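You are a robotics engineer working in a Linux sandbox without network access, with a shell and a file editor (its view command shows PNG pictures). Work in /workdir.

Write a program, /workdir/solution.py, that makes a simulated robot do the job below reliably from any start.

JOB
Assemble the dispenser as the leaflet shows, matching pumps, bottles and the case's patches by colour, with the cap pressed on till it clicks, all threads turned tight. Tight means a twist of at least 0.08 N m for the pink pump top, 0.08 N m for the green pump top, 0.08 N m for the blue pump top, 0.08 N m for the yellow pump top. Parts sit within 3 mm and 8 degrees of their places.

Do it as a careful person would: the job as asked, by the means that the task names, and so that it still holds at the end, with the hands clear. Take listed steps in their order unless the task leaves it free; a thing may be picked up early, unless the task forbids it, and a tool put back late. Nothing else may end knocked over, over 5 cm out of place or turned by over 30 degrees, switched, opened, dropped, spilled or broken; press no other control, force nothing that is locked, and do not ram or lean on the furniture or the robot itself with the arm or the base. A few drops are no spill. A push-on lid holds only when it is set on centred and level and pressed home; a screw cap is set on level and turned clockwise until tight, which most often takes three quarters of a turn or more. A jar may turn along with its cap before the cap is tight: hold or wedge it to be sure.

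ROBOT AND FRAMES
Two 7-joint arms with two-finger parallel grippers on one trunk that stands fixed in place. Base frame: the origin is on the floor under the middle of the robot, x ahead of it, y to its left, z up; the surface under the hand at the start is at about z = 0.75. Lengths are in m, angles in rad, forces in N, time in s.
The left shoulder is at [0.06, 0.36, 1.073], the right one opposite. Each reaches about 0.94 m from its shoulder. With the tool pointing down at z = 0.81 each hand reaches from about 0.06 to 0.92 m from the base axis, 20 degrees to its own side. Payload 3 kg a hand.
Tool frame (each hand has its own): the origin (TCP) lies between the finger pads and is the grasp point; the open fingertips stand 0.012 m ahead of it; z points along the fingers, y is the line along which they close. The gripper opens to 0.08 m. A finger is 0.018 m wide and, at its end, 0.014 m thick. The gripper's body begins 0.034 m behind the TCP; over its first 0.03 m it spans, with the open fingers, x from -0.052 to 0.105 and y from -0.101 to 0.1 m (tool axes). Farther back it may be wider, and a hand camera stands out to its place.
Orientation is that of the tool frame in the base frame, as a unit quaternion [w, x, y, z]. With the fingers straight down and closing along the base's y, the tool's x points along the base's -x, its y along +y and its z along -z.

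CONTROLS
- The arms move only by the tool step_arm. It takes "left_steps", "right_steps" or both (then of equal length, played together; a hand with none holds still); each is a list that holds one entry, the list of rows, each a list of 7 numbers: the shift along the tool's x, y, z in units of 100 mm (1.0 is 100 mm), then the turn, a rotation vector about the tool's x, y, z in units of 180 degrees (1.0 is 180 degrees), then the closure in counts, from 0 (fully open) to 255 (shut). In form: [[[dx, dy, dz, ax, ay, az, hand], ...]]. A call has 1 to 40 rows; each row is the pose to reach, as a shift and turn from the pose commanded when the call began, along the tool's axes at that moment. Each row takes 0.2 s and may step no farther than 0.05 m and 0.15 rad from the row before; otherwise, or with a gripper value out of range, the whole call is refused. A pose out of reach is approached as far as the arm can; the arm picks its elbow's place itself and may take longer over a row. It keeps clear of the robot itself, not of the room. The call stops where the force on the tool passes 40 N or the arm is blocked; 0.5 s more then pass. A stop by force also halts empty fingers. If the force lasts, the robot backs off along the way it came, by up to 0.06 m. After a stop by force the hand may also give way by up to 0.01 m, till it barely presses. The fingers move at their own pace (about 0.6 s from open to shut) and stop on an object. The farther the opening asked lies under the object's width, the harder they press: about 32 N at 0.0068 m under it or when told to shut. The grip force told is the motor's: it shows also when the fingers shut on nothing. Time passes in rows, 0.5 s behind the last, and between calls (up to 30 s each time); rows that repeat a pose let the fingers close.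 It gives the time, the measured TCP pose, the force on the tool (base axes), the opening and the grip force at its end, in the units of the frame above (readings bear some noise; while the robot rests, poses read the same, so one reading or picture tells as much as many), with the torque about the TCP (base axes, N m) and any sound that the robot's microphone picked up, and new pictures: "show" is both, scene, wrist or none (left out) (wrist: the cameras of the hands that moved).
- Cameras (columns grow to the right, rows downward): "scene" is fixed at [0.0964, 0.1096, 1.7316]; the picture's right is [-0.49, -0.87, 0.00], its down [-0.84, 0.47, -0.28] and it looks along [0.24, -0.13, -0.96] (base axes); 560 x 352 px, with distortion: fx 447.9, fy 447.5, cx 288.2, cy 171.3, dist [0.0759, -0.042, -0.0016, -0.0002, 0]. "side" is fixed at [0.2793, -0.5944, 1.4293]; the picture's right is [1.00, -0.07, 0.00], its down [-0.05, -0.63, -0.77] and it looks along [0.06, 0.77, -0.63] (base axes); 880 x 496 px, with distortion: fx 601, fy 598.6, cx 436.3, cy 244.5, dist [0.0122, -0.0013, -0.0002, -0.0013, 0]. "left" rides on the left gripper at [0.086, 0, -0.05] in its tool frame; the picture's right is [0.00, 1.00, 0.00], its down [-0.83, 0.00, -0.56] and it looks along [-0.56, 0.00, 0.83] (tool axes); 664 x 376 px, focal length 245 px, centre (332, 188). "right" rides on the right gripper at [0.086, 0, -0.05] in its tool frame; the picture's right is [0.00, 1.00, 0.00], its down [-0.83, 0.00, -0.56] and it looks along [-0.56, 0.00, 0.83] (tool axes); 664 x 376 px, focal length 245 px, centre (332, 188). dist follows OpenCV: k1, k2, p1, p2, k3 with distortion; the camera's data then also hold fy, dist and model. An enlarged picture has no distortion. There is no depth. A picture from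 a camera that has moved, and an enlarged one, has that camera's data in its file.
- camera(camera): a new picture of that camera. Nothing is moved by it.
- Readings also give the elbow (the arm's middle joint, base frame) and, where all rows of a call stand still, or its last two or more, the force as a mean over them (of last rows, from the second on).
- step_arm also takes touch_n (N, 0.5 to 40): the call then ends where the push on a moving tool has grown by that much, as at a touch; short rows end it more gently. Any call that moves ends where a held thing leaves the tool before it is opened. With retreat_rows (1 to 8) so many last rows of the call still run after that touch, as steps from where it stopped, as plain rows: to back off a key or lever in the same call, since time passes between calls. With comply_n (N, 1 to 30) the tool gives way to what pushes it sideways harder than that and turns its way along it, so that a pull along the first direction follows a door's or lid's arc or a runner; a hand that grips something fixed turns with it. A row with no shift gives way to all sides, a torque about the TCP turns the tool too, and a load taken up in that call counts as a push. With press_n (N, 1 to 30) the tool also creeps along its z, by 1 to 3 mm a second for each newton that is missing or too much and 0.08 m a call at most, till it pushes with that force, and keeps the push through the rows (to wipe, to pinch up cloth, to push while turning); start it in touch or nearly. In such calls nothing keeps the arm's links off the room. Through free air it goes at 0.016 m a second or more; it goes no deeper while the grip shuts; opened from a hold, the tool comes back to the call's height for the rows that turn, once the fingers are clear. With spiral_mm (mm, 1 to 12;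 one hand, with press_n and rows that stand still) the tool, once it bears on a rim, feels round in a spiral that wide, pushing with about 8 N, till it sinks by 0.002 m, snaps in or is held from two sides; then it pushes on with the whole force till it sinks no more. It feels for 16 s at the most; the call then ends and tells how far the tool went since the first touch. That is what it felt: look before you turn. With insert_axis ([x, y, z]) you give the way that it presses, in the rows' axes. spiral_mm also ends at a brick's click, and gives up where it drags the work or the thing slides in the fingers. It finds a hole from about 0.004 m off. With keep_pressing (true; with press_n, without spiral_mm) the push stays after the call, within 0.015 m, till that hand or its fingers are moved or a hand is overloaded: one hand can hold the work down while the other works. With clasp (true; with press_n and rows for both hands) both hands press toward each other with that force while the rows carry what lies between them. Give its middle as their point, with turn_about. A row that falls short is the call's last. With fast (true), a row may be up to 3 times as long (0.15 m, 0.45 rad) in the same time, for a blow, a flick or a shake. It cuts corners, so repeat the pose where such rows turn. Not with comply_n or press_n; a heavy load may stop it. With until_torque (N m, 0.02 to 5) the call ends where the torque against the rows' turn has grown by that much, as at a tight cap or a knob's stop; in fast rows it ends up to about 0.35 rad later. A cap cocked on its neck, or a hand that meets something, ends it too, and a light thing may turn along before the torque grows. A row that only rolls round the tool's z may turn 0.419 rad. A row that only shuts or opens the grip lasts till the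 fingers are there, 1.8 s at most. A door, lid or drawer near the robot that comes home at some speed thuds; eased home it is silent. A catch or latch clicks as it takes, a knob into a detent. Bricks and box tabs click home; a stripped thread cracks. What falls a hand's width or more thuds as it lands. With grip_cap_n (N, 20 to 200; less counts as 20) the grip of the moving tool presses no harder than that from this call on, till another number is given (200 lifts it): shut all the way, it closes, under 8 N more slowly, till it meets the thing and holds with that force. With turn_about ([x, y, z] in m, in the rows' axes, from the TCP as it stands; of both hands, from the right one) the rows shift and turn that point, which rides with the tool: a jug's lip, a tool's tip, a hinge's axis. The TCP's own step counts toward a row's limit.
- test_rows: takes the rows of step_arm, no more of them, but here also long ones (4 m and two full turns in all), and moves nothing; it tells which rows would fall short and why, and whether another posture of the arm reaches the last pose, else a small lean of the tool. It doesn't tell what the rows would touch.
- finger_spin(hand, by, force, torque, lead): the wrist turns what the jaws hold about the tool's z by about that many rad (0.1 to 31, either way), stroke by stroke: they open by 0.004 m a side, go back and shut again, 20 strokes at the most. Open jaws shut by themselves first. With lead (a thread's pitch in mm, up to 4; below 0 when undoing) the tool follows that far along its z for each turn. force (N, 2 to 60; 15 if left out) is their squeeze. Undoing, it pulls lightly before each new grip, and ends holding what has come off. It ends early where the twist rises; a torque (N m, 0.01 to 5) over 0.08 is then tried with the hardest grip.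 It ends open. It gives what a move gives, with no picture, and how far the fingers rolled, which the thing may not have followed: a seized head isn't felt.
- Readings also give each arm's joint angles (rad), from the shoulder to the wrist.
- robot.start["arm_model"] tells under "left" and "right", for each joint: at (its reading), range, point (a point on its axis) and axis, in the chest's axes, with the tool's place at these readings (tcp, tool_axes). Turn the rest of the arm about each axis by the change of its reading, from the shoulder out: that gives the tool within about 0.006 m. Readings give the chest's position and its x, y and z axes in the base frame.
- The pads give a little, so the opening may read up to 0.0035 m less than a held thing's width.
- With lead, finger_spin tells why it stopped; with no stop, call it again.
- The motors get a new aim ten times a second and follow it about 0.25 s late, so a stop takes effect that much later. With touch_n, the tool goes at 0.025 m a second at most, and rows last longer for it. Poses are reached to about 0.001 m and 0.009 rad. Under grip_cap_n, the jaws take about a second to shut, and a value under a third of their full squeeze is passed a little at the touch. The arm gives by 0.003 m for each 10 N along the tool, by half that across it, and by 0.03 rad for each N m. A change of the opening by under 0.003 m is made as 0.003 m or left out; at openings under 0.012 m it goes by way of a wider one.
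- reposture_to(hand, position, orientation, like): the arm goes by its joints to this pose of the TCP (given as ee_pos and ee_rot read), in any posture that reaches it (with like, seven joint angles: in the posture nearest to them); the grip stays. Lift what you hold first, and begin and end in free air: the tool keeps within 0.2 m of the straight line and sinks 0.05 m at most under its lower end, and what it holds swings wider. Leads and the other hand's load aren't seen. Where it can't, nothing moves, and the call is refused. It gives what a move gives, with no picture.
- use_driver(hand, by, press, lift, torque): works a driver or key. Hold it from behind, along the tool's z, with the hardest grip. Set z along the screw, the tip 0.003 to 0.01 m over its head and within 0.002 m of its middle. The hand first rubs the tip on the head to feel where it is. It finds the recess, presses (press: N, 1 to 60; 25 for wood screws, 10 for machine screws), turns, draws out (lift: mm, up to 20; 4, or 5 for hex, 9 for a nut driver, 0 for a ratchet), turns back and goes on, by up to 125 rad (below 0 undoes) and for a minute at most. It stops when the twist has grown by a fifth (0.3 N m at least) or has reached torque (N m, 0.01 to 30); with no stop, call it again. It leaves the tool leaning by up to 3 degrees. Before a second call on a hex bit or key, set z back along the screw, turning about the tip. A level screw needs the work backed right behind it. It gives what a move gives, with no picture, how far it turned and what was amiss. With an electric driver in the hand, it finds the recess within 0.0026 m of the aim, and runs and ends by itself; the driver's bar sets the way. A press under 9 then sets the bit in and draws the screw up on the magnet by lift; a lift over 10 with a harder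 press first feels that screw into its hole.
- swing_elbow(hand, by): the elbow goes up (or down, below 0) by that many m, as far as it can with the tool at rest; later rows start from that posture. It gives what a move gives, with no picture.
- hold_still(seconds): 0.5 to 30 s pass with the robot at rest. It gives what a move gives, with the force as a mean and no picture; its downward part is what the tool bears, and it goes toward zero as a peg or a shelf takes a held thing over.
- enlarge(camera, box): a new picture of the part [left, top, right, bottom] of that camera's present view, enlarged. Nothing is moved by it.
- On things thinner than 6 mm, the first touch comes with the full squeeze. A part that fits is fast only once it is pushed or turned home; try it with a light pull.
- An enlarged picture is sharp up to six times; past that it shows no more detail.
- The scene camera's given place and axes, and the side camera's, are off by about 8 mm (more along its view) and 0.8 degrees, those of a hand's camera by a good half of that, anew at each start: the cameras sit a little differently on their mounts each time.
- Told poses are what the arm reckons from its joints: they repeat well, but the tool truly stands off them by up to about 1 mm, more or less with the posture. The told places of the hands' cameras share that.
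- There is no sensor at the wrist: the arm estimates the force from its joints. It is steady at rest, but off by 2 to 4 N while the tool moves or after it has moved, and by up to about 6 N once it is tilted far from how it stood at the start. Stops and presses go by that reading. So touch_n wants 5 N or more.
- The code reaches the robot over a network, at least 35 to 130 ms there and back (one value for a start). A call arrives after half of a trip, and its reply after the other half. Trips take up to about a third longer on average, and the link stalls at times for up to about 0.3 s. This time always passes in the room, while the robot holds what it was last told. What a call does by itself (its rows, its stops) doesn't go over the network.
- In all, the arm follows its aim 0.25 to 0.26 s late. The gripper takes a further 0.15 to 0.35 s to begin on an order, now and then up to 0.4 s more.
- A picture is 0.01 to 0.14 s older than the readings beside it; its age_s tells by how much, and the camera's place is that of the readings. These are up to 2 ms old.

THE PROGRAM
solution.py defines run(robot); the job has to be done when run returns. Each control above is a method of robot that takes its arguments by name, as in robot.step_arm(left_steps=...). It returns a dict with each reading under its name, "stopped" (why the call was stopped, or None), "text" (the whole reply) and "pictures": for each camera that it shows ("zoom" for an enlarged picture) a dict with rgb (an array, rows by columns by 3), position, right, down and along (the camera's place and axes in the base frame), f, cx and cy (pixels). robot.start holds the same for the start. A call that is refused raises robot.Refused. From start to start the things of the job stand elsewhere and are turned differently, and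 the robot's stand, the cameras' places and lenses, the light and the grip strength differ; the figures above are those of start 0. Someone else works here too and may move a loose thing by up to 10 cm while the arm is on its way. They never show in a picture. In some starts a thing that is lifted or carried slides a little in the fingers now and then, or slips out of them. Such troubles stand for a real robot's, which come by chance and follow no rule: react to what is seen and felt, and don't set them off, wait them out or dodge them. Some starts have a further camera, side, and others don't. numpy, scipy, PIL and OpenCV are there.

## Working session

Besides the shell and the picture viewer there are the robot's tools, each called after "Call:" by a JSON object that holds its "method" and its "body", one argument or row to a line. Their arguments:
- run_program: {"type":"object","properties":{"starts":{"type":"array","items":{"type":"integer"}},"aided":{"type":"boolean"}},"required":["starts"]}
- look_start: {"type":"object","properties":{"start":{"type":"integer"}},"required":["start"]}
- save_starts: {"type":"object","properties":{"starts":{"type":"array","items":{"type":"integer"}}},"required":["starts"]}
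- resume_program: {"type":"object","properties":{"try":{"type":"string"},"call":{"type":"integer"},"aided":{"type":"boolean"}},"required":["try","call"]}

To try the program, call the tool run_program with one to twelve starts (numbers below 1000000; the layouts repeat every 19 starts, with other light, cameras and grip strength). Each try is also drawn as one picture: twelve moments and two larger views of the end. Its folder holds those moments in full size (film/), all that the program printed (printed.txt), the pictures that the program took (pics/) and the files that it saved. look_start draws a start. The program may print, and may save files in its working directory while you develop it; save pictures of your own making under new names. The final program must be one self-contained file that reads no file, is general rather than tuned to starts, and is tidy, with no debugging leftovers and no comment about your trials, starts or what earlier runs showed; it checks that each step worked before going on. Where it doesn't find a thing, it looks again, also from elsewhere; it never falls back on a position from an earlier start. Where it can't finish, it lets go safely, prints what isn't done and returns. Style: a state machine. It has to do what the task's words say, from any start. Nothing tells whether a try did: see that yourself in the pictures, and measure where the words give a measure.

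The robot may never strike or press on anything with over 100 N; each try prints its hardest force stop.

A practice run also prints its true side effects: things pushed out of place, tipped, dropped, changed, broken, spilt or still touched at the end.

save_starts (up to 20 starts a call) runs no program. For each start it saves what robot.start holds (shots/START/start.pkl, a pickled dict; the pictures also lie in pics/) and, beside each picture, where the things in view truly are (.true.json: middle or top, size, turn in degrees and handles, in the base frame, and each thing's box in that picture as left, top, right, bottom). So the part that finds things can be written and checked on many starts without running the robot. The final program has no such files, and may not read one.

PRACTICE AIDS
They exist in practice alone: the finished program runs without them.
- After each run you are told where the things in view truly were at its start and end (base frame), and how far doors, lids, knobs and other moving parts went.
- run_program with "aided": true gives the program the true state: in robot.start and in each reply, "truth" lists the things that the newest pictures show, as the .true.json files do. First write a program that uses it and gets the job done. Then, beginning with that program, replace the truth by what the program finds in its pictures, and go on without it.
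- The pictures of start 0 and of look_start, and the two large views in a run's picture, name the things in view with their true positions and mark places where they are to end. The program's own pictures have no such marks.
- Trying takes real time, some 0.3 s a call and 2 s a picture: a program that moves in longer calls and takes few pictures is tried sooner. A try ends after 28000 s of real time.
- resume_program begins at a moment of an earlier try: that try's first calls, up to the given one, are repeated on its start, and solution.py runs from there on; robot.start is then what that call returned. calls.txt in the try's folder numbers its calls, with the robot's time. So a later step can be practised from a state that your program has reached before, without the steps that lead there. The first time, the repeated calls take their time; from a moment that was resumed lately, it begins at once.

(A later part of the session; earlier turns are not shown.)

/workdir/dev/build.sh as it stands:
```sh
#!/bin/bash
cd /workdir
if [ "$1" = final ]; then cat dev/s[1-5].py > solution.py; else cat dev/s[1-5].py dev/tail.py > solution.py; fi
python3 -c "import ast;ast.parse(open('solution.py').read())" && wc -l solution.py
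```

```bash
cd /workdir; cat dev/s5.py | sed -n 1,330p
```

```text
# ----------------------------------------------------------------------------- the job

class Job:
    """The state machine.  Each state is a method that returns the next state, or None at the end.

    prepare -> survey -> decide, and from decide, step by step:
        approach -> grip -> carry -> insert [-> ease_in or press] -> release -> check -> decide
        approach -> drag -> decide
        approach -> screw -> decide
        change_arms or unwind -> decide
        finish
    A setback in any state leads to recover -> survey.  A load that won't go in goes by
    put_back to where it came from.  Where the hand has no room at a thing, a neighbour is
    moved aside.  When a step has failed too often, the job ends in give_up."""

    PATIENCE = 7                    # setbacks for one step
    MOST_MOVES = 16                 # moves for one step
    MOST_SETBACKS, MOST_STATES = 20, 400        # for the whole job
    HOVER = 0.07
    CRUISE = TABLE + 0.125          # the hand and its load cross the table above this height
    TIGHT_TWIST = 0.15
    # where the camera looks, along the board (m), and the tool's yaw and pitch (degrees)
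    VIEWPOINTS = [(0.03, 0, 20), (-0.05, 45, 5), (-0.15, 0, -15), (-0.29, 0, 15), (-0.11, -55, 15), (0.0, -100, 0)]
    # what is added to the aim, in turn, when a thing catches on the rim of its place
    NUDGES = [(0, 0), (0, 0), (1, 0), (-1, 0), (2, 0), (-2, 0), (0, 1), (0, -1),
              (3, 0), (-3, 0), (1.5, 1), (1.5, -1), (-1.5, 1), (-1.5, -1)]

    def __init__(self, robot):
        self.refused = robot.Refused
        self.arm, self.spare = Arm(robot, "left"), Arm(robot, "right")
        self.table = Table()
        self.step = "look over the table"
        self.thing = self.grasp = self.goal = None
        self.action = None              # the state that follows the approach
        self.way_back = None            # the goal that is the place where the load came from
        self.seat = None                # the load's place in the hand, as last known for sure
        self.fumbles = 0                # setbacks since the load was taken
        self.balked = set()             # steps, ways and arms for which no plan was within reach
        self.clearing = False           # is the thing only being moved aside?
        self.blocked = None             # the thing for whose sake others were moved aside
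        self.set_aside = set()
        self.screwed, self.clicked, self.unwound = Counter(), False, False
        self.setbacks, self.moves, self.surveys = Counter(), Counter(), 0

    def run(self):
        state = self.prepare
        for count in itertools.count():
            if count == self.MOST_STATES or sum(self.setbacks.values()) >= self.MOST_SETBACKS:
                state = self.give_up
            try:
                state = state()
            except (Setback, self.refused) as setback:
                print(f"Setback ({self.step}): {setback}")
                self.setbacks[self.step] += 1
                state = self.recover if self.load or not self.exhausted else self.give_up
            if state is None:
                return

    # -- what is known

    @property
    def load(self):
        return self.thing if self.thing is not None and self.thing.held else None

    @property
    def capping(self):
        return self.thing is self.table.cap and self.goal.host is self.table.case

    @property
    def shortfall(self):
        """How far the load is above its goal."""
        return self.thing.pose.pos[2] - self.goal.pose.pos[2]

    @property
    def exhausted(self):
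        return self.setbacks[self.step] >= self.PATIENCE or self.moves[self.step] >= self.MOST_MOVES

    def in_case(self, colour):
        return self.table.bottles[colour].host is self.table.case

    def undone(self):
        steps = []
        for colour in COLOURS:
            if colour not in self.table.tight:
                steps.append(f"the {colour} pump is not screwed tight")
            if not self.in_case(colour):
                steps.append(f"the {colour} bottle is not in the case")
        return steps + ([] if self.clicked else ["the cap is not pressed on"])

    # -- states that look and think

    def prepare(self):
        """Both hands rise, and the spare one goes out of the way."""
        self.arm.go(self.arm.pose.shifted(Z * 0.1))
        self.spare.go(self.spare.pose.shifted(Z * 0.1), self.spare.rest)
        return self.survey

    def survey(self):
        """Look over the table from several places, other ones each time, and find everything."""
        arm, table = self.arm, self.table
        wander = np.random.default_rng(self.surveys).uniform(-1, 1, 4) * min(self.surveys, 2)
        self.surveys += 1
        views = []
        if table.board.pose is None:
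            for x, y in ((0.36, 0.15), (0.55, 0.05)):
                arm.go(Pose([x + 0.04 * wander[0], y + 0.1 * wander[1], 1.18], pointing_down(0, 15 * DEG)))
                views.append(self.overview())
            table.find(table.board, views)
            if table.board.pose is None:
                raise Setback("the board is not to be seen")
        for along, yaw, pitch in self.VIEWPOINTS:
            point = table.board.pose.pos + [0.02 + 0.02 * wander[0], along + 0.03 * wander[1], 0.04]
            pose = arm.viewpoint(point, yaw + 12 * wander[2], pitch + 4 * wander[3], self.survey_height())
            if arm.strain(pose) < np.inf:
                arm.go(pose, tolerance=np.inf)
                views += [self.overview(), self.overview(0.5)]
        if not arm.lens.calibrated:
            points = calibrate(arm.lens, views)
            table.leaflet = table.leaflet or Leaflet.among(points, views)
            table.update(views)
            arm.lens.error = arm.lens.error.shifted(Z @ CAMERA.rot * table.height_error(views))
        table.update(views)
        if not arm.lens.calibrated:
            raise Setback("the pictures are too poor to measure by")
        if table.board.pose is None:
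            raise Setback("the board is not to be seen")
        return self.decide

    def decide(self):
        """Choose the next step, and how to do it."""
        table = self.table
        if not self.undone():
            return self.finish
        if self.load:
            again = self.fumbles < 2 and not self.exhausted and not self.clearing
            return (again and self.plan(self.load)) or (self.put_back if self.fumbles < 4 else self.let_go)
        if self.exhausted:
            return self.give_up
        if self.arm.wound_up and not self.unwound:
            return self.unwind
        self.unwound = False
        for bottle in table.strays():
            state = bottle not in self.set_aside and self.plan(bottle)
            if state:
                return state
        colour = next((colour for colour in COLOURS if not self.in_case(colour)), None)
        bottle, pump = table.bottles.get(colour), table.pumps.get(colour)
        if colour is None:
            state = self.plan(table.cap)
        elif pump is not None and (table.in_socket(bottle) or self.blocked is pump):
            state = self.plan(pump)
        elif colour in table.tight or not table.in_socket(bottle):
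            state = self.plan(bottle)
        else:
            state = self.plan_screwing(bottle)
        step, thing = self.step, self.thing
        state = state or (self.setbacks[step] and self.plan_clearing(thing))
        if not state:
            self.step = step
            raise Setback(f"there is no way to get at the {thing.name}")
        return state

    def unwind(self):
        self.unwound = True
        self.rise(self.arm.ready.pos[2])
        self.arm.unwind()
        return self.decide

    def change_arms(self):
        self.moves[self.step] += 1
        self.rise()
        self.arm.go(self.arm.rest)
        self.arm, self.spare = self.spare, self.arm
        self.arm.go(self.arm.ready)
        return self.decide if self.arm.lens.calibrated else self.survey

    # -- planning

    def plan(self, thing):
        """Choose arm, grasp and goal for moving the thing on.  Returns the state to begin with, or None."""
        table = self.table
        for_case = thing is table.cap or table.is_dispenser(thing)
        self.step, self.thing = f"move the {thing.name}" + " to the case" * for_case, thing
        for needed in [thing] + [table.home(thing)[0]] * (for_case or table.is_pump(thing)):
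            if needed.pose is None:
                raise Setback(f"the {needed.name} is not to be seen")
        self.clearing = False
        return self.choose(self.ways) or self.choose(self.drags)

    def plan_clearing(self, blocked):
        """Choose a neighbour of a thing that the hand can't get at, to be moved aside."""
        table = self.table

        def distance(point):
            return np.linalg.norm((point - blocked.middle)[:2])

        def ways(thing, planner, arm):
            grasps = self.upright_grasps(thing)
            if thing is not table.cap:
                yield grasps, [goal for goal in self.socket_goals(planner, arm) if distance(goal.pose.pos) > 0.14]
            spots = [spot for spot in planner.relief.free_spots(0.07, thing.middle, 80) if distance(spot) > 0.2]
            yield grasps, [Goal(upright(spot, yaw), cost=3 * np.linalg.norm(spot - thing.middle))
                           for spot in spots for yaw in QUARTERS]

        movable = [thing for thing in table.things(blocked, table.board, table.rack, table.case, *table.pumps.values())
                   if thing.host is None and thing.stands and distance(thing.middle) < 0.14]
        for thing in sorted(movable, key=lambda thing: distance(thing.middle)):
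            self.step, self.thing, self.clearing = f"move the {thing.name} aside", thing, True
            state = not self.exhausted and self.choose(ways)
            if state:
                self.set_aside.add(thing)
                self.blocked = blocked
                return state
        return None

    def choose(self, ways):
        """Take the first of these ways that an arm can go.  Returns the state to begin with, or None."""
        thing = self.thing
        planner = Planner(self.table, thing)
        for arm in [self.arm] if thing.held else sorted((self.arm, self.spare), key=lambda arm: arm.name):
            attempt = (self.step, ways.__name__, arm.name)
            for grasps, goals in ways(thing, planner, arm):
                if thing.held:
                    grasps = [self.grasp._replace(tool=thing.place.inverse())]
                choices = planner.choices(arm, grasps, goals)
                if arm is not self.arm:
                    if choices and attempt not in self.balked:
                        return self.change_arms
                    continue
                skip = max(0, self.setbacks[self.step] - 1)
                for _, self.grasp, self.goal in choices[skip:] + choices[:skip]:
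                    ends = [self.tool_at(self.goal.looks[0]), self.tool_at(0)]
                    if not thing.held:
                        ends = [self.grasp_pose(self.HOVER), self.grasp_pose(0), self.grasp_pose(0.11)] + ends
                    if arm.reaches(*ends):
                        self.moves[self.step] += 1
                        self.action = self.grip if self.grasp.width else self.drag
                        return self.carry if thing.held else self.approach
            if arm is self.arm:
                self.balked.add(attempt)
        return None

    def plan_screwing(self, bottle):
        """Choose a grasp on the pump's collar from which the hand has room to turn."""
        self.step, self.thing, self.action = f"screw the {bottle.colour} pump tight", bottle, self.screw
        if self.setbacks[self.step]:        # the pump may sit askew, so the bottle's own edges are the guide
            bottle.shape = dispenser_shape(bottle.colour, PUMP_LOOSE, pump_edges=False)
        planner = Planner(self.table, bottle)

        def cost(arm, yaw):
            grasps = [screwing_grasp(yaw + swing) for swing in range(-90, 11, 20)]
            return sum(planner.cost(arm, bottle.pose @ grasp.tool, grasp.opening) for grasp in grasps)

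        for arm in (self.arm, self.spare):
            least, yaw = min((cost(arm, yaw), yaw) for yaw in range(0, 360, 15))
            if least < np.inf:
                self.grasp = screwing_grasp(yaw)
                self.moves[self.step] += 1
                return self.approach if arm is self.arm else self.change_arms
        return None

    def upright_grasps(self, thing):
        if thing is self.table.cap:
            return cap_grasps()
        if self.table.is_pump(thing):
            return collar_grasps(0)
        if self.table.is_dispenser(thing):
            return collar_grasps(PUMP_TIGHT)
        if thing.colour in self.table.pumps:
            return body_grasps((0, 20, 35, -20)) + neck_grasps()
        return body_grasps([45])

    def lying_grasps(self, thing):
        """The grasps for raising it, those for shifting it and those for dragging it."""
        if thing is self.table.cap:
            return raising_grasps(55, 57.8, 80), [], []
        if self.table.is_pump(thing):
            on_head = [grasp._replace(cost=grasp.cost + 3) for grasp in shifting_grasps([27], 16.5, 38)]
            return (rolled(raising_grasps(10, 19, 36)), rolled(shifting_grasps([10], 19, 34)) + on_head,
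                    dragging_grasps([7], 19.4) + dragging_grasps([27], 14.2))
        raising = raising_grasps(88, 19, 36) if self.table.is_dispenser(thing) else raising_grasps(66, 22.6, 38)
        return raising, shifting_grasps([45, 25, 12, 66], 22.6, 38), dragging_grasps([45, 25, 12, 66], 22.6)

    def next_goals(self, thing, planner, arm):
        """Where the thing has to go next."""
        table = self.table
        host, place = table.home(thing)
        if thing is table.cap:
            return [Goal(upright(place, yaw), host, (70 * MM, 14 * MM), 4 * MM) for yaw in QUARTERS]
        if table.is_pump(thing):
            front = (table.case.pose or host.pose).yaw - host.pose.yaw
            return [Goal(upright(place, yaw + THREAD_TURN), host, (84 * MM, 30 * MM), 9 * MM,
                         0.15 * abs(wrap(yaw - front))) for yaw in QUARTERS]
        if table.is_dispenser(thing):
            return [Goal(upright(place, yaw), host, (118 * MM, 62 * MM), 8 * MM, 4.0 * bool(yaw)) for yaw in QUARTERS]
        return self.socket_goals(planner, arm)

    def ways(self, thing, planner, arm):
        """Lists of grasps and goals that bring the thing on, the most direct ones first."""
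        goals = self.next_goals(thing, planner, arm)
        if thing.stands and not thing.held:
            yield self.upright_grasps(thing), goals
            return
        raising, shifting, _ = self.lying_grasps(thing)
        yield raising, goals
        spots = planner.relief.free_spots(0.06, thing.middle, 40)[::2]
        if not self.table.is_pump(thing):
            yield raising, [Goal(upright(spot, yaw), cost=np.linalg.norm(spot - thing.middle))
                            for spot in spots for yaw in np.arange(0, 360, 30) * DEG]
        goals, slope = [], np.clip(thing.pose.tilt - 90 * DEG, -25 * DEG, 25 * DEG)
        for spot, way in itertools.product(spots, np.arange(0, 360, 45) * DEG):
            place = thing.shape.resting(spot, lying(way))
            cost = 3 * planner.least_cost(arm, raising, place)
            goals.append(Goal(place, cost=cost))
            if abs(slope) > 15 * DEG:
                goals.append(Goal(thing.shape.resting(spot, place.rot @ turn(Y * slope)), cost=cost + 5))
        yield shifting, goals

    def drags(self, thing, planner, arm):
        """Places to which a lying thing can slide freely, and where a grasp has room."""
        raising, shifting, dragging = self.lying_grasps(thing)
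        if thing.held or thing.stands or not planner.least_cost(arm, dragging, thing.pose) < np.inf:
            return
        core = thing.pose.apply(block((-4, 4), (-6, 6), np.linspace(*thing.shape.middle[2] / MM + [-44, 44], 9)))
        goals = []
        for length, way in itertools.product((0.02, 0.04, 0.07, 0.1), np.arange(0, 360, 15) * DEG):
            shift = turn(Z * way) @ X * length
            rubs = sum(planner.relief.blocked(core + unit(shift) * gone) for gone in np.arange(0.005, length, 0.005))
```

```bash
cd /workdir; cat dev/s5.py | sed -n 331,641p
```

```text
            rolls = self.table.is_pump(thing) * abs(shift @ thing.pose.rot[:, 1])
            cost = planner.least_cost(arm, raising + shifting, thing.pose.shifted(shift))
            stroke = shift * 0.022 / max(rolls, 0.022)          # a round thing soon rolls from under the fingers
            goals.append(Goal(thing.pose.shifted(stroke), cost=cost + 10 * (rubs + length + 3 * rolls)))
        yield dragging, goals

    def socket_goals(self, planner, arm):
        """The free sockets.  Those over which the arm is at ease for screwing cost least."""
        board = self.table.board
        goals = []
        for socket in SOCKETS:
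            mouth = board.pose.apply(socket + block((-11, 0, 11), (-11, 0, 11), [19]))
            if planner.relief.lift(mouth, 0) < 0:
                cost = (min(arm.strain(Pose(mouth[4] + Z * 0.08, pointing_down())), 5)
                        + 3 * np.linalg.norm(mouth[4] - (self.table.rack.pose or board.pose).pos))
                goals += [socket_goal(board, upright(socket, yaw), cost) for yaw in QUARTERS]
        return goals

    # -- states that move a thing

    def approach(self):
        """Bring the open hand over the thing, and see exactly where the thing is."""
        self.arm.asked_opening = self.grasp.opening
        self.travel(self.grasp_pose(self.HOVER))
        views = []
        for height in (self.HOVER, 0.03):
            self.arm.go(self.grasp_pose(height), step=0.02)
            views.append(self.arm.look(self.thing.points))
            if not self.table.confirm(self.thing, views):
                raise Setback(f"the {self.thing.name} is not where it was")
        if self.table.is_dispenser(self.thing) and self.table.at_home(self.thing):
            self.table.note_arrivals()
            return self.decide
        return self.action

    def drag(self):
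        """Slide a lying thing to where there is room to take it, with the fingertips on top of it."""
        arm, thing = self.arm, self.thing
        arm.lower(self.grasp_pose(-5 * MM), 8 * MM)
        if abs(arm.pose.pos[2] - self.grasp_pose(0).pos[2]) > 4 * MM:
            raise Setback(f"the fingertips are not on the {thing.name}")
        shift = (self.goal.pose.pos - thing.pose.pos) * [1, 1, 0]
        pressed = arm.pose.shifted(-Z * 2 * MM)
        arm.follow([pressed] * 2 + arm.path(pressed, pressed.shifted(shift), 5 * MM), touch_n=18)
        arm.go(arm.pose.shifted(Z * 0.1), step=0.02)
        views = [arm.look(), arm.look(thing.points)]
        self.table.find(thing, views)
        return self.decide

    def grip(self):
        arm, thing = self.arm, self.thing
        self.descend()
        arm.open_to(0)
        if abs(arm.opening - self.grasp.width) > 3 * MM:
            raise Setback(f"the fingers missed the {thing.name}")
        place = arm.pose.inverse() @ thing.pose
        self.seat = place.shifted(-Y * place.apply(self.grasp.tool.pos[2] * Z)[1])
        if self.table.in_socket(thing):
            self.way_back = socket_goal(self.table.board, self.table.board.pose.inverse() @ thing.pose)
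        elif self.table.is_pump(thing) and thing.stands:
            self.way_back = Goal(thing.pose, None, (84 * MM, 30 * MM), 9 * MM)
        else:
            self.way_back = Goal(thing.pose)
        self.fumbles = 0
        self.balked.clear()
        thing.put(self.seat, arm)
        thing.handled = True
        if thing is self.blocked and self.goal.host is not None:
            self.blocked = None
            self.set_aside.clear()
        arm.heard.clear()
        return self.carry

    def carry(self):
        """Lift the thing, see how it sits in the fingers and take it to above its goal."""
        pose = self.arm.pose
        self.arm.go(pose.shifted(Z * max(0.02, self.clear_height([pose]) - pose.pos[2])), step=0.015)
        self.sight_load(self.arm.look(self.thing.points))
        slide = np.linalg.norm(self.thing.place.inverse().pos - self.grasp.tool.pos)
        if slide > 7 * MM and not self.thing.stands and self.goal is not self.way_back:
            print(f"The {self.thing.name} has slid in the fingers, and is taken anew.")
            return self.put_back
        self.travel(self.tool_at(self.goal.looks[0]))
        return self.insert

    def insert(self):
        """Lower the thing into its place, looking and correcting on the way."""
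        arm, goal = self.arm, self.goal
        for nudge in self.nudges(1.1 * MM if self.capping else 2 * MM):
            for upper, lower in zip(goal.looks, goal.looks[1:]):
                self.aim(upper)
                if not arm.lower(self.tool_at(lower), 3 * MM):
                    raise Setback(f"the {self.thing.name} was stopped on its way down")
            self.aim(goal.looks[-1], nudge)
            arm.lower(self.tool_at(-4 * MM).shifted(nudge), 6.5 * MM)
            self.check_hold()
            if self.shortfall < goal.slack:
                if self.table.is_pump(self.thing) and goal.host is not None:
                    return self.ease_in
                return self.press if self.capping else self.release
            arm.go(self.tool_at(goal.looks[0]).shifted(nudge), step=0.012)
        raise Setback(f"the {self.thing.name} does not go into its place")

    def ease_in(self):
        """Work a pump's collar off the rim of the neck.  The thread may have caught, so it is hardly lifted."""
        for nudge in self.nudges(MM)[1:8]:
            if self.shortfall < 4 * MM:
                break
            self.arm.go(self.tool_at(self.shortfall + 2 * MM).shifted(nudge))
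            self.arm.lower(self.tool_at(-4 * MM).shifted(nudge), 6.5 * MM)
        return self.release

    def press(self):
        """Push the cap home."""
        for force in (18, 30):
            self.arm.feel(self.arm.pose.shifted(-Z * 16 * MM), force, MM)
            self.clicked = any("snap" in sound or "click" in sound for sound in self.arm.heard)
            if self.clicked:
                return self.release
        raise Setback("the cap does not click")

    def release(self):
        self.open_up()
        self.thing.put(self.goal.pose)
        self.arm.go(self.arm.pose.shifted(Z * self.HOVER), step=0.015)
        return self.check

    def check(self):
        """See that the thing has stayed where it was put.  If not, feel whether it clings to a finger."""
        if self.table.confirm(self.thing, [self.arm.look(self.thing.points)], 2) or self.clicked:
            self.table.note_arrivals()
            return self.decide
        self.arm.open_to(0)
        if self.holds():
            self.thing.put(self.seat, self.arm)
        raise Setback(f"the {self.thing.name} is not where it was put")

    def screw(self):
        """Turn the pump on the bottle in the socket till it is tight."""
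        arm, bottle = self.arm, self.thing
        self.descend()
        reply = arm.call("finger_spin", hand=arm.name, by=12, force=20, torque=self.TIGHT_TWIST,
                         lead=THREAD_PITCH / MM)
        self.screwed[bottle.colour] += abs(reply["fingers rolled"])
        arm.open_to(self.grasp.opening)
        if reply["stopped"] is None:
            share = min(self.screwed[bottle.colour] / THREAD_TURN, 1)
            bottle.shape = dispenser_shape(bottle.colour, PUMP_LOOSE + share * (PUMP_TIGHT - PUMP_LOOSE))
            arm.go(arm.pose.shifted(Z * self.HOVER), step=0.015)
            return self.decide
        if "twist" not in reply["stopped"]:
            raise Setback(f"the screwing was stopped: {reply['stopped']}")
        if self.screwed[bottle.colour] < 0.7 * THREAD_TURN:
            arm.call("finger_spin", hand=arm.name, by=-0.5 - self.screwed.pop(bottle.colour), force=30,
                     lead=-THREAD_PITCH / MM)
            raise Setback("the pump jammed early, and is turned back")
        arm.go(arm.pose.shifted(Z * 0.04), step=0.015)
        self.table.tight.add(bottle.colour)
        bottle.shape = dispenser_shape(bottle.colour, PUMP_TIGHT)
        return self.decide

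    # -- states that end a step or the job

    def recover(self):
        """Get clear of the things, keeping hold of a load."""
        self.fumbles += 1
        if self.load and not self.holds():
            self.load.put(None)
        if not self.load and self.grasp:
            self.arm.open_to(self.grasp.opening)
        self.rise(self.survey_height())
        return self.survey

    def put_back(self):
        """Take the load back to where it came from."""
        self.goal = self.way_back
        return self.carry

    def let_go(self):
        """Lower the load till it touches a free part of the table, and open the fingers."""
        arm, thing = self.arm, self.thing
        spots = Relief(self.table).free_spots(0.05, thing.middle, 30)
        low = np.array([*thing.middle[:2], thing.points[:, 2].min()])
        targets = [arm.pose.shifted(spot - low) for spot in spots]
        target = next((pose for pose in targets if arm.strain(pose) < np.inf), arm.pose.shifted(Z * (TABLE - low[2])))
        self.travel(target.shifted(Z * self.HOVER))
        arm.lower(target.shifted(-Z * 4 * MM), 8 * MM)
        self.open_up()
        thing.put(thing.pose)
        return self.recover

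    def give_up(self):
        try:
            if self.load and self.holds():
                self.let_go()
            self.rise()
        except (Setback, self.refused) as setback:
            print(f"The hand could not get clear: {setback}")
        print("Not done: " + "; ".join(self.undone()) + ".")

    def finish(self):
        self.arm.go(self.arm.pose.shifted(Z * 0.1))
        print("The dispenser is assembled.")

    # -- moves and looks that the states share

    def grasp_pose(self, height):
        """The tool's pose that high above the grasp."""
        pose = self.thing.pose
        return (pose @ self.grasp.tool).shifted((pose.axis if self.thing.stands else Z) * height)

    def tool_at(self, height):
        """The tool's pose that holds the thing that high above its goal."""
        tool = self.thing.place.inverse() if self.thing.held else self.grasp.tool
        return (self.goal.pose @ tool).shifted(Z * height)

    def nudges(self, size):
        """The nudges at that size, along and across the hand."""
        return [turn(Z * self.arm.yaw(self.arm.pose)) @ [*nudge, 0] * size for nudge in self.NUDGES]

    def survey_height(self):
        return 1.16 if self.load else 1.06

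    def rise(self, height=1.16):
        """Go straight up, well over everything."""
        pose = self.arm.pose
        self.arm.go(pose.shifted(Z * max(0, height - pose.pos[2])), step=0.02, tolerance=np.inf)

    def overview(self, share=1.0):
        """A picture of that share of the camera's field, with the load blanked."""
        return self.arm.look(share=share).blocked(self.load.pieces if self.load else [])

    def clear_height(self, poses, least=TABLE):
        """The height at which the tool passes these poses clear of everything, and above that level."""
        relief = Relief(self.table)
        points = finger_points(round(max(self.arm.opening, self.arm.asked_opening), 3))
        if self.load:
            points = np.vstack([points, self.load.place.apply(surface_points(self.load.shape.points, 0.01))])
        heights = []
        for pose in poses:
            everything = np.vstack([pose.apply(points), self.arm.bulk(pose)])
            heights.append(pose.pos[2] + max(relief.lift(everything), least - everything[:, 2].min()))
        return max(heights)

    def travel(self, target):
        """Go to the target: up, across and down."""
        start = self.arm.pose
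        far = np.linalg.norm((target.pos - start.pos)[:2]) > 0.02
        height = self.clear_height([start] + self.arm.path(start, target, 0.01, 0.06), self.CRUISE if far else TABLE)
        up, over = (pose.shifted(Z * max(0, height - pose.pos[2])) for pose in (start, target))
        self.arm.go(up, over)
        if over.pos[2] > target.pos[2]:
            self.arm.go(target, step=0.02)

    def descend(self):
        """Bring the open fingers down round the thing."""
        self.arm.go(self.grasp_pose(0.02), step=0.02)
        if not self.arm.lower(self.grasp_pose(0), 2 * MM):
            raise Setback("the hand was stopped on its way down")

    def open_up(self):
        """Let go of the load, opening wide where there is room, so that it can't cling to a finger."""
        relief = Relief(self.table)
        wide = [min(round(self.grasp.width + more * MM, 3), Arm.OPEN) for more in (12, 17, 24)]
        roomy = [opening for opening in wide if relief.level(self.arm.pose.apply(finger_points(opening))) > 1]
        self.arm.open_to(max([release_opening(self.grasp)] + roomy))

    def holds(self):
        return self.arm.opening > self.grasp.width / 2

    def check_hold(self):
        if not self.holds():
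            raise Setback(f"the {self.thing.name} has slipped out")

    def sight_load(self, view):
        """Measure how the thing sits in the fingers: about as it did, unless it has plainly slid."""
        self.check_hold()
        thing, tool = self.thing, self.arm.pose
        guess = tool @ self.seat
        across = unit(np.cross(tool.rot[:, 1], guess.axis))
        axes = np.c_[across, np.cross(guess.axis, across), guess.axis]
        roll = 0 if self.table.is_pump(thing) else 1.5 if self.grasp.width < 20 * MM else 0.5

        def fitted(sunk, *spread):
            return fit(thing.shape, guess.shifted(-Z * sunk * MM), [view], spread, self.table.opaque(), tool.pos, axes)

        pose, quality = fitted(0, 0.5, 0.3, 0.3, 0.5, 0.8, roll)
        downward = 0.5 + 3.5 * np.abs(axes[2])
        slides = [(0.17 + sunk / 300, sunk, downward) for sunk in (2, 10, 18)]      # doubt, depth and spread
        slides += [(0.27, 0, (6, 0.5, 6))] * (thing is not self.table.cap)          # its inner edges would fake this
        for doubt, sunk, spread in slides:
            if quality + doubt < 1:
                slid, slid_quality = fitted(sunk, *spread, 0.7, 6, 3 * roll)
                if slid_quality > max(quality + doubt, 0.5):
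                    pose, quality, self.seat = slid, slid_quality - doubt, tool.inverse() @ slid
        thing.put(tool.inverse() @ pose, self.arm)

    def aim(self, height, nudge=0):
        """Look at the load and its goal together, and bring the load right above the goal."""
        goal, thing = self.goal, self.thing
        view = self.arm.look(np.vstack([thing.points] + ([goal.mouth] if goal.host else [])))
        if not (self.capping and height < goal.looks[0]):       # there the case's edges would pass for the cap's
            self.sight_load(view)
        if goal.host is not None and self.table.in_sight(goal.host, view, [thing]):
            if not self.table.confirm(goal.host, [view], 2, [thing]):
                raise Setback(f"the {goal.host.name} is not where it was")
        self.arm.settle(self.tool_at(height).shifted(nudge), 0.5 * MM)


def run(robot):
    Job(robot).run()
```

```bash
cd /workdir; dev/build.sh final; cp solution.py dev/final_v3.py; awk 'length>120' solution.py | wc -l; python3 -m pyflakes solution.py 2>&1 | head; grep -n -i "open(\|pickle\|truth\|start [0-9]\|trial\|debug" solution.py | head
```

```text
2125 solution.py
0
python3.13: No module named pyflakes
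740:            trials = np.vstack([np.zeros(6), rng.normal(size=(1500, 6)) * (1.2, 0.45)[stage]])
743:            lands = np.clip(np.rint(trials @ slopes[some].T), PROFILE[0], PROFILE[-1]).astype(int) - PROFILE[0]
744:            scores = gains[np.arange(len(some)), lands].mean(axis=1) - 0.004 * ((change + trials) ** 2).sum(axis=1)
745:            step = trials[scores.argmax()]
```

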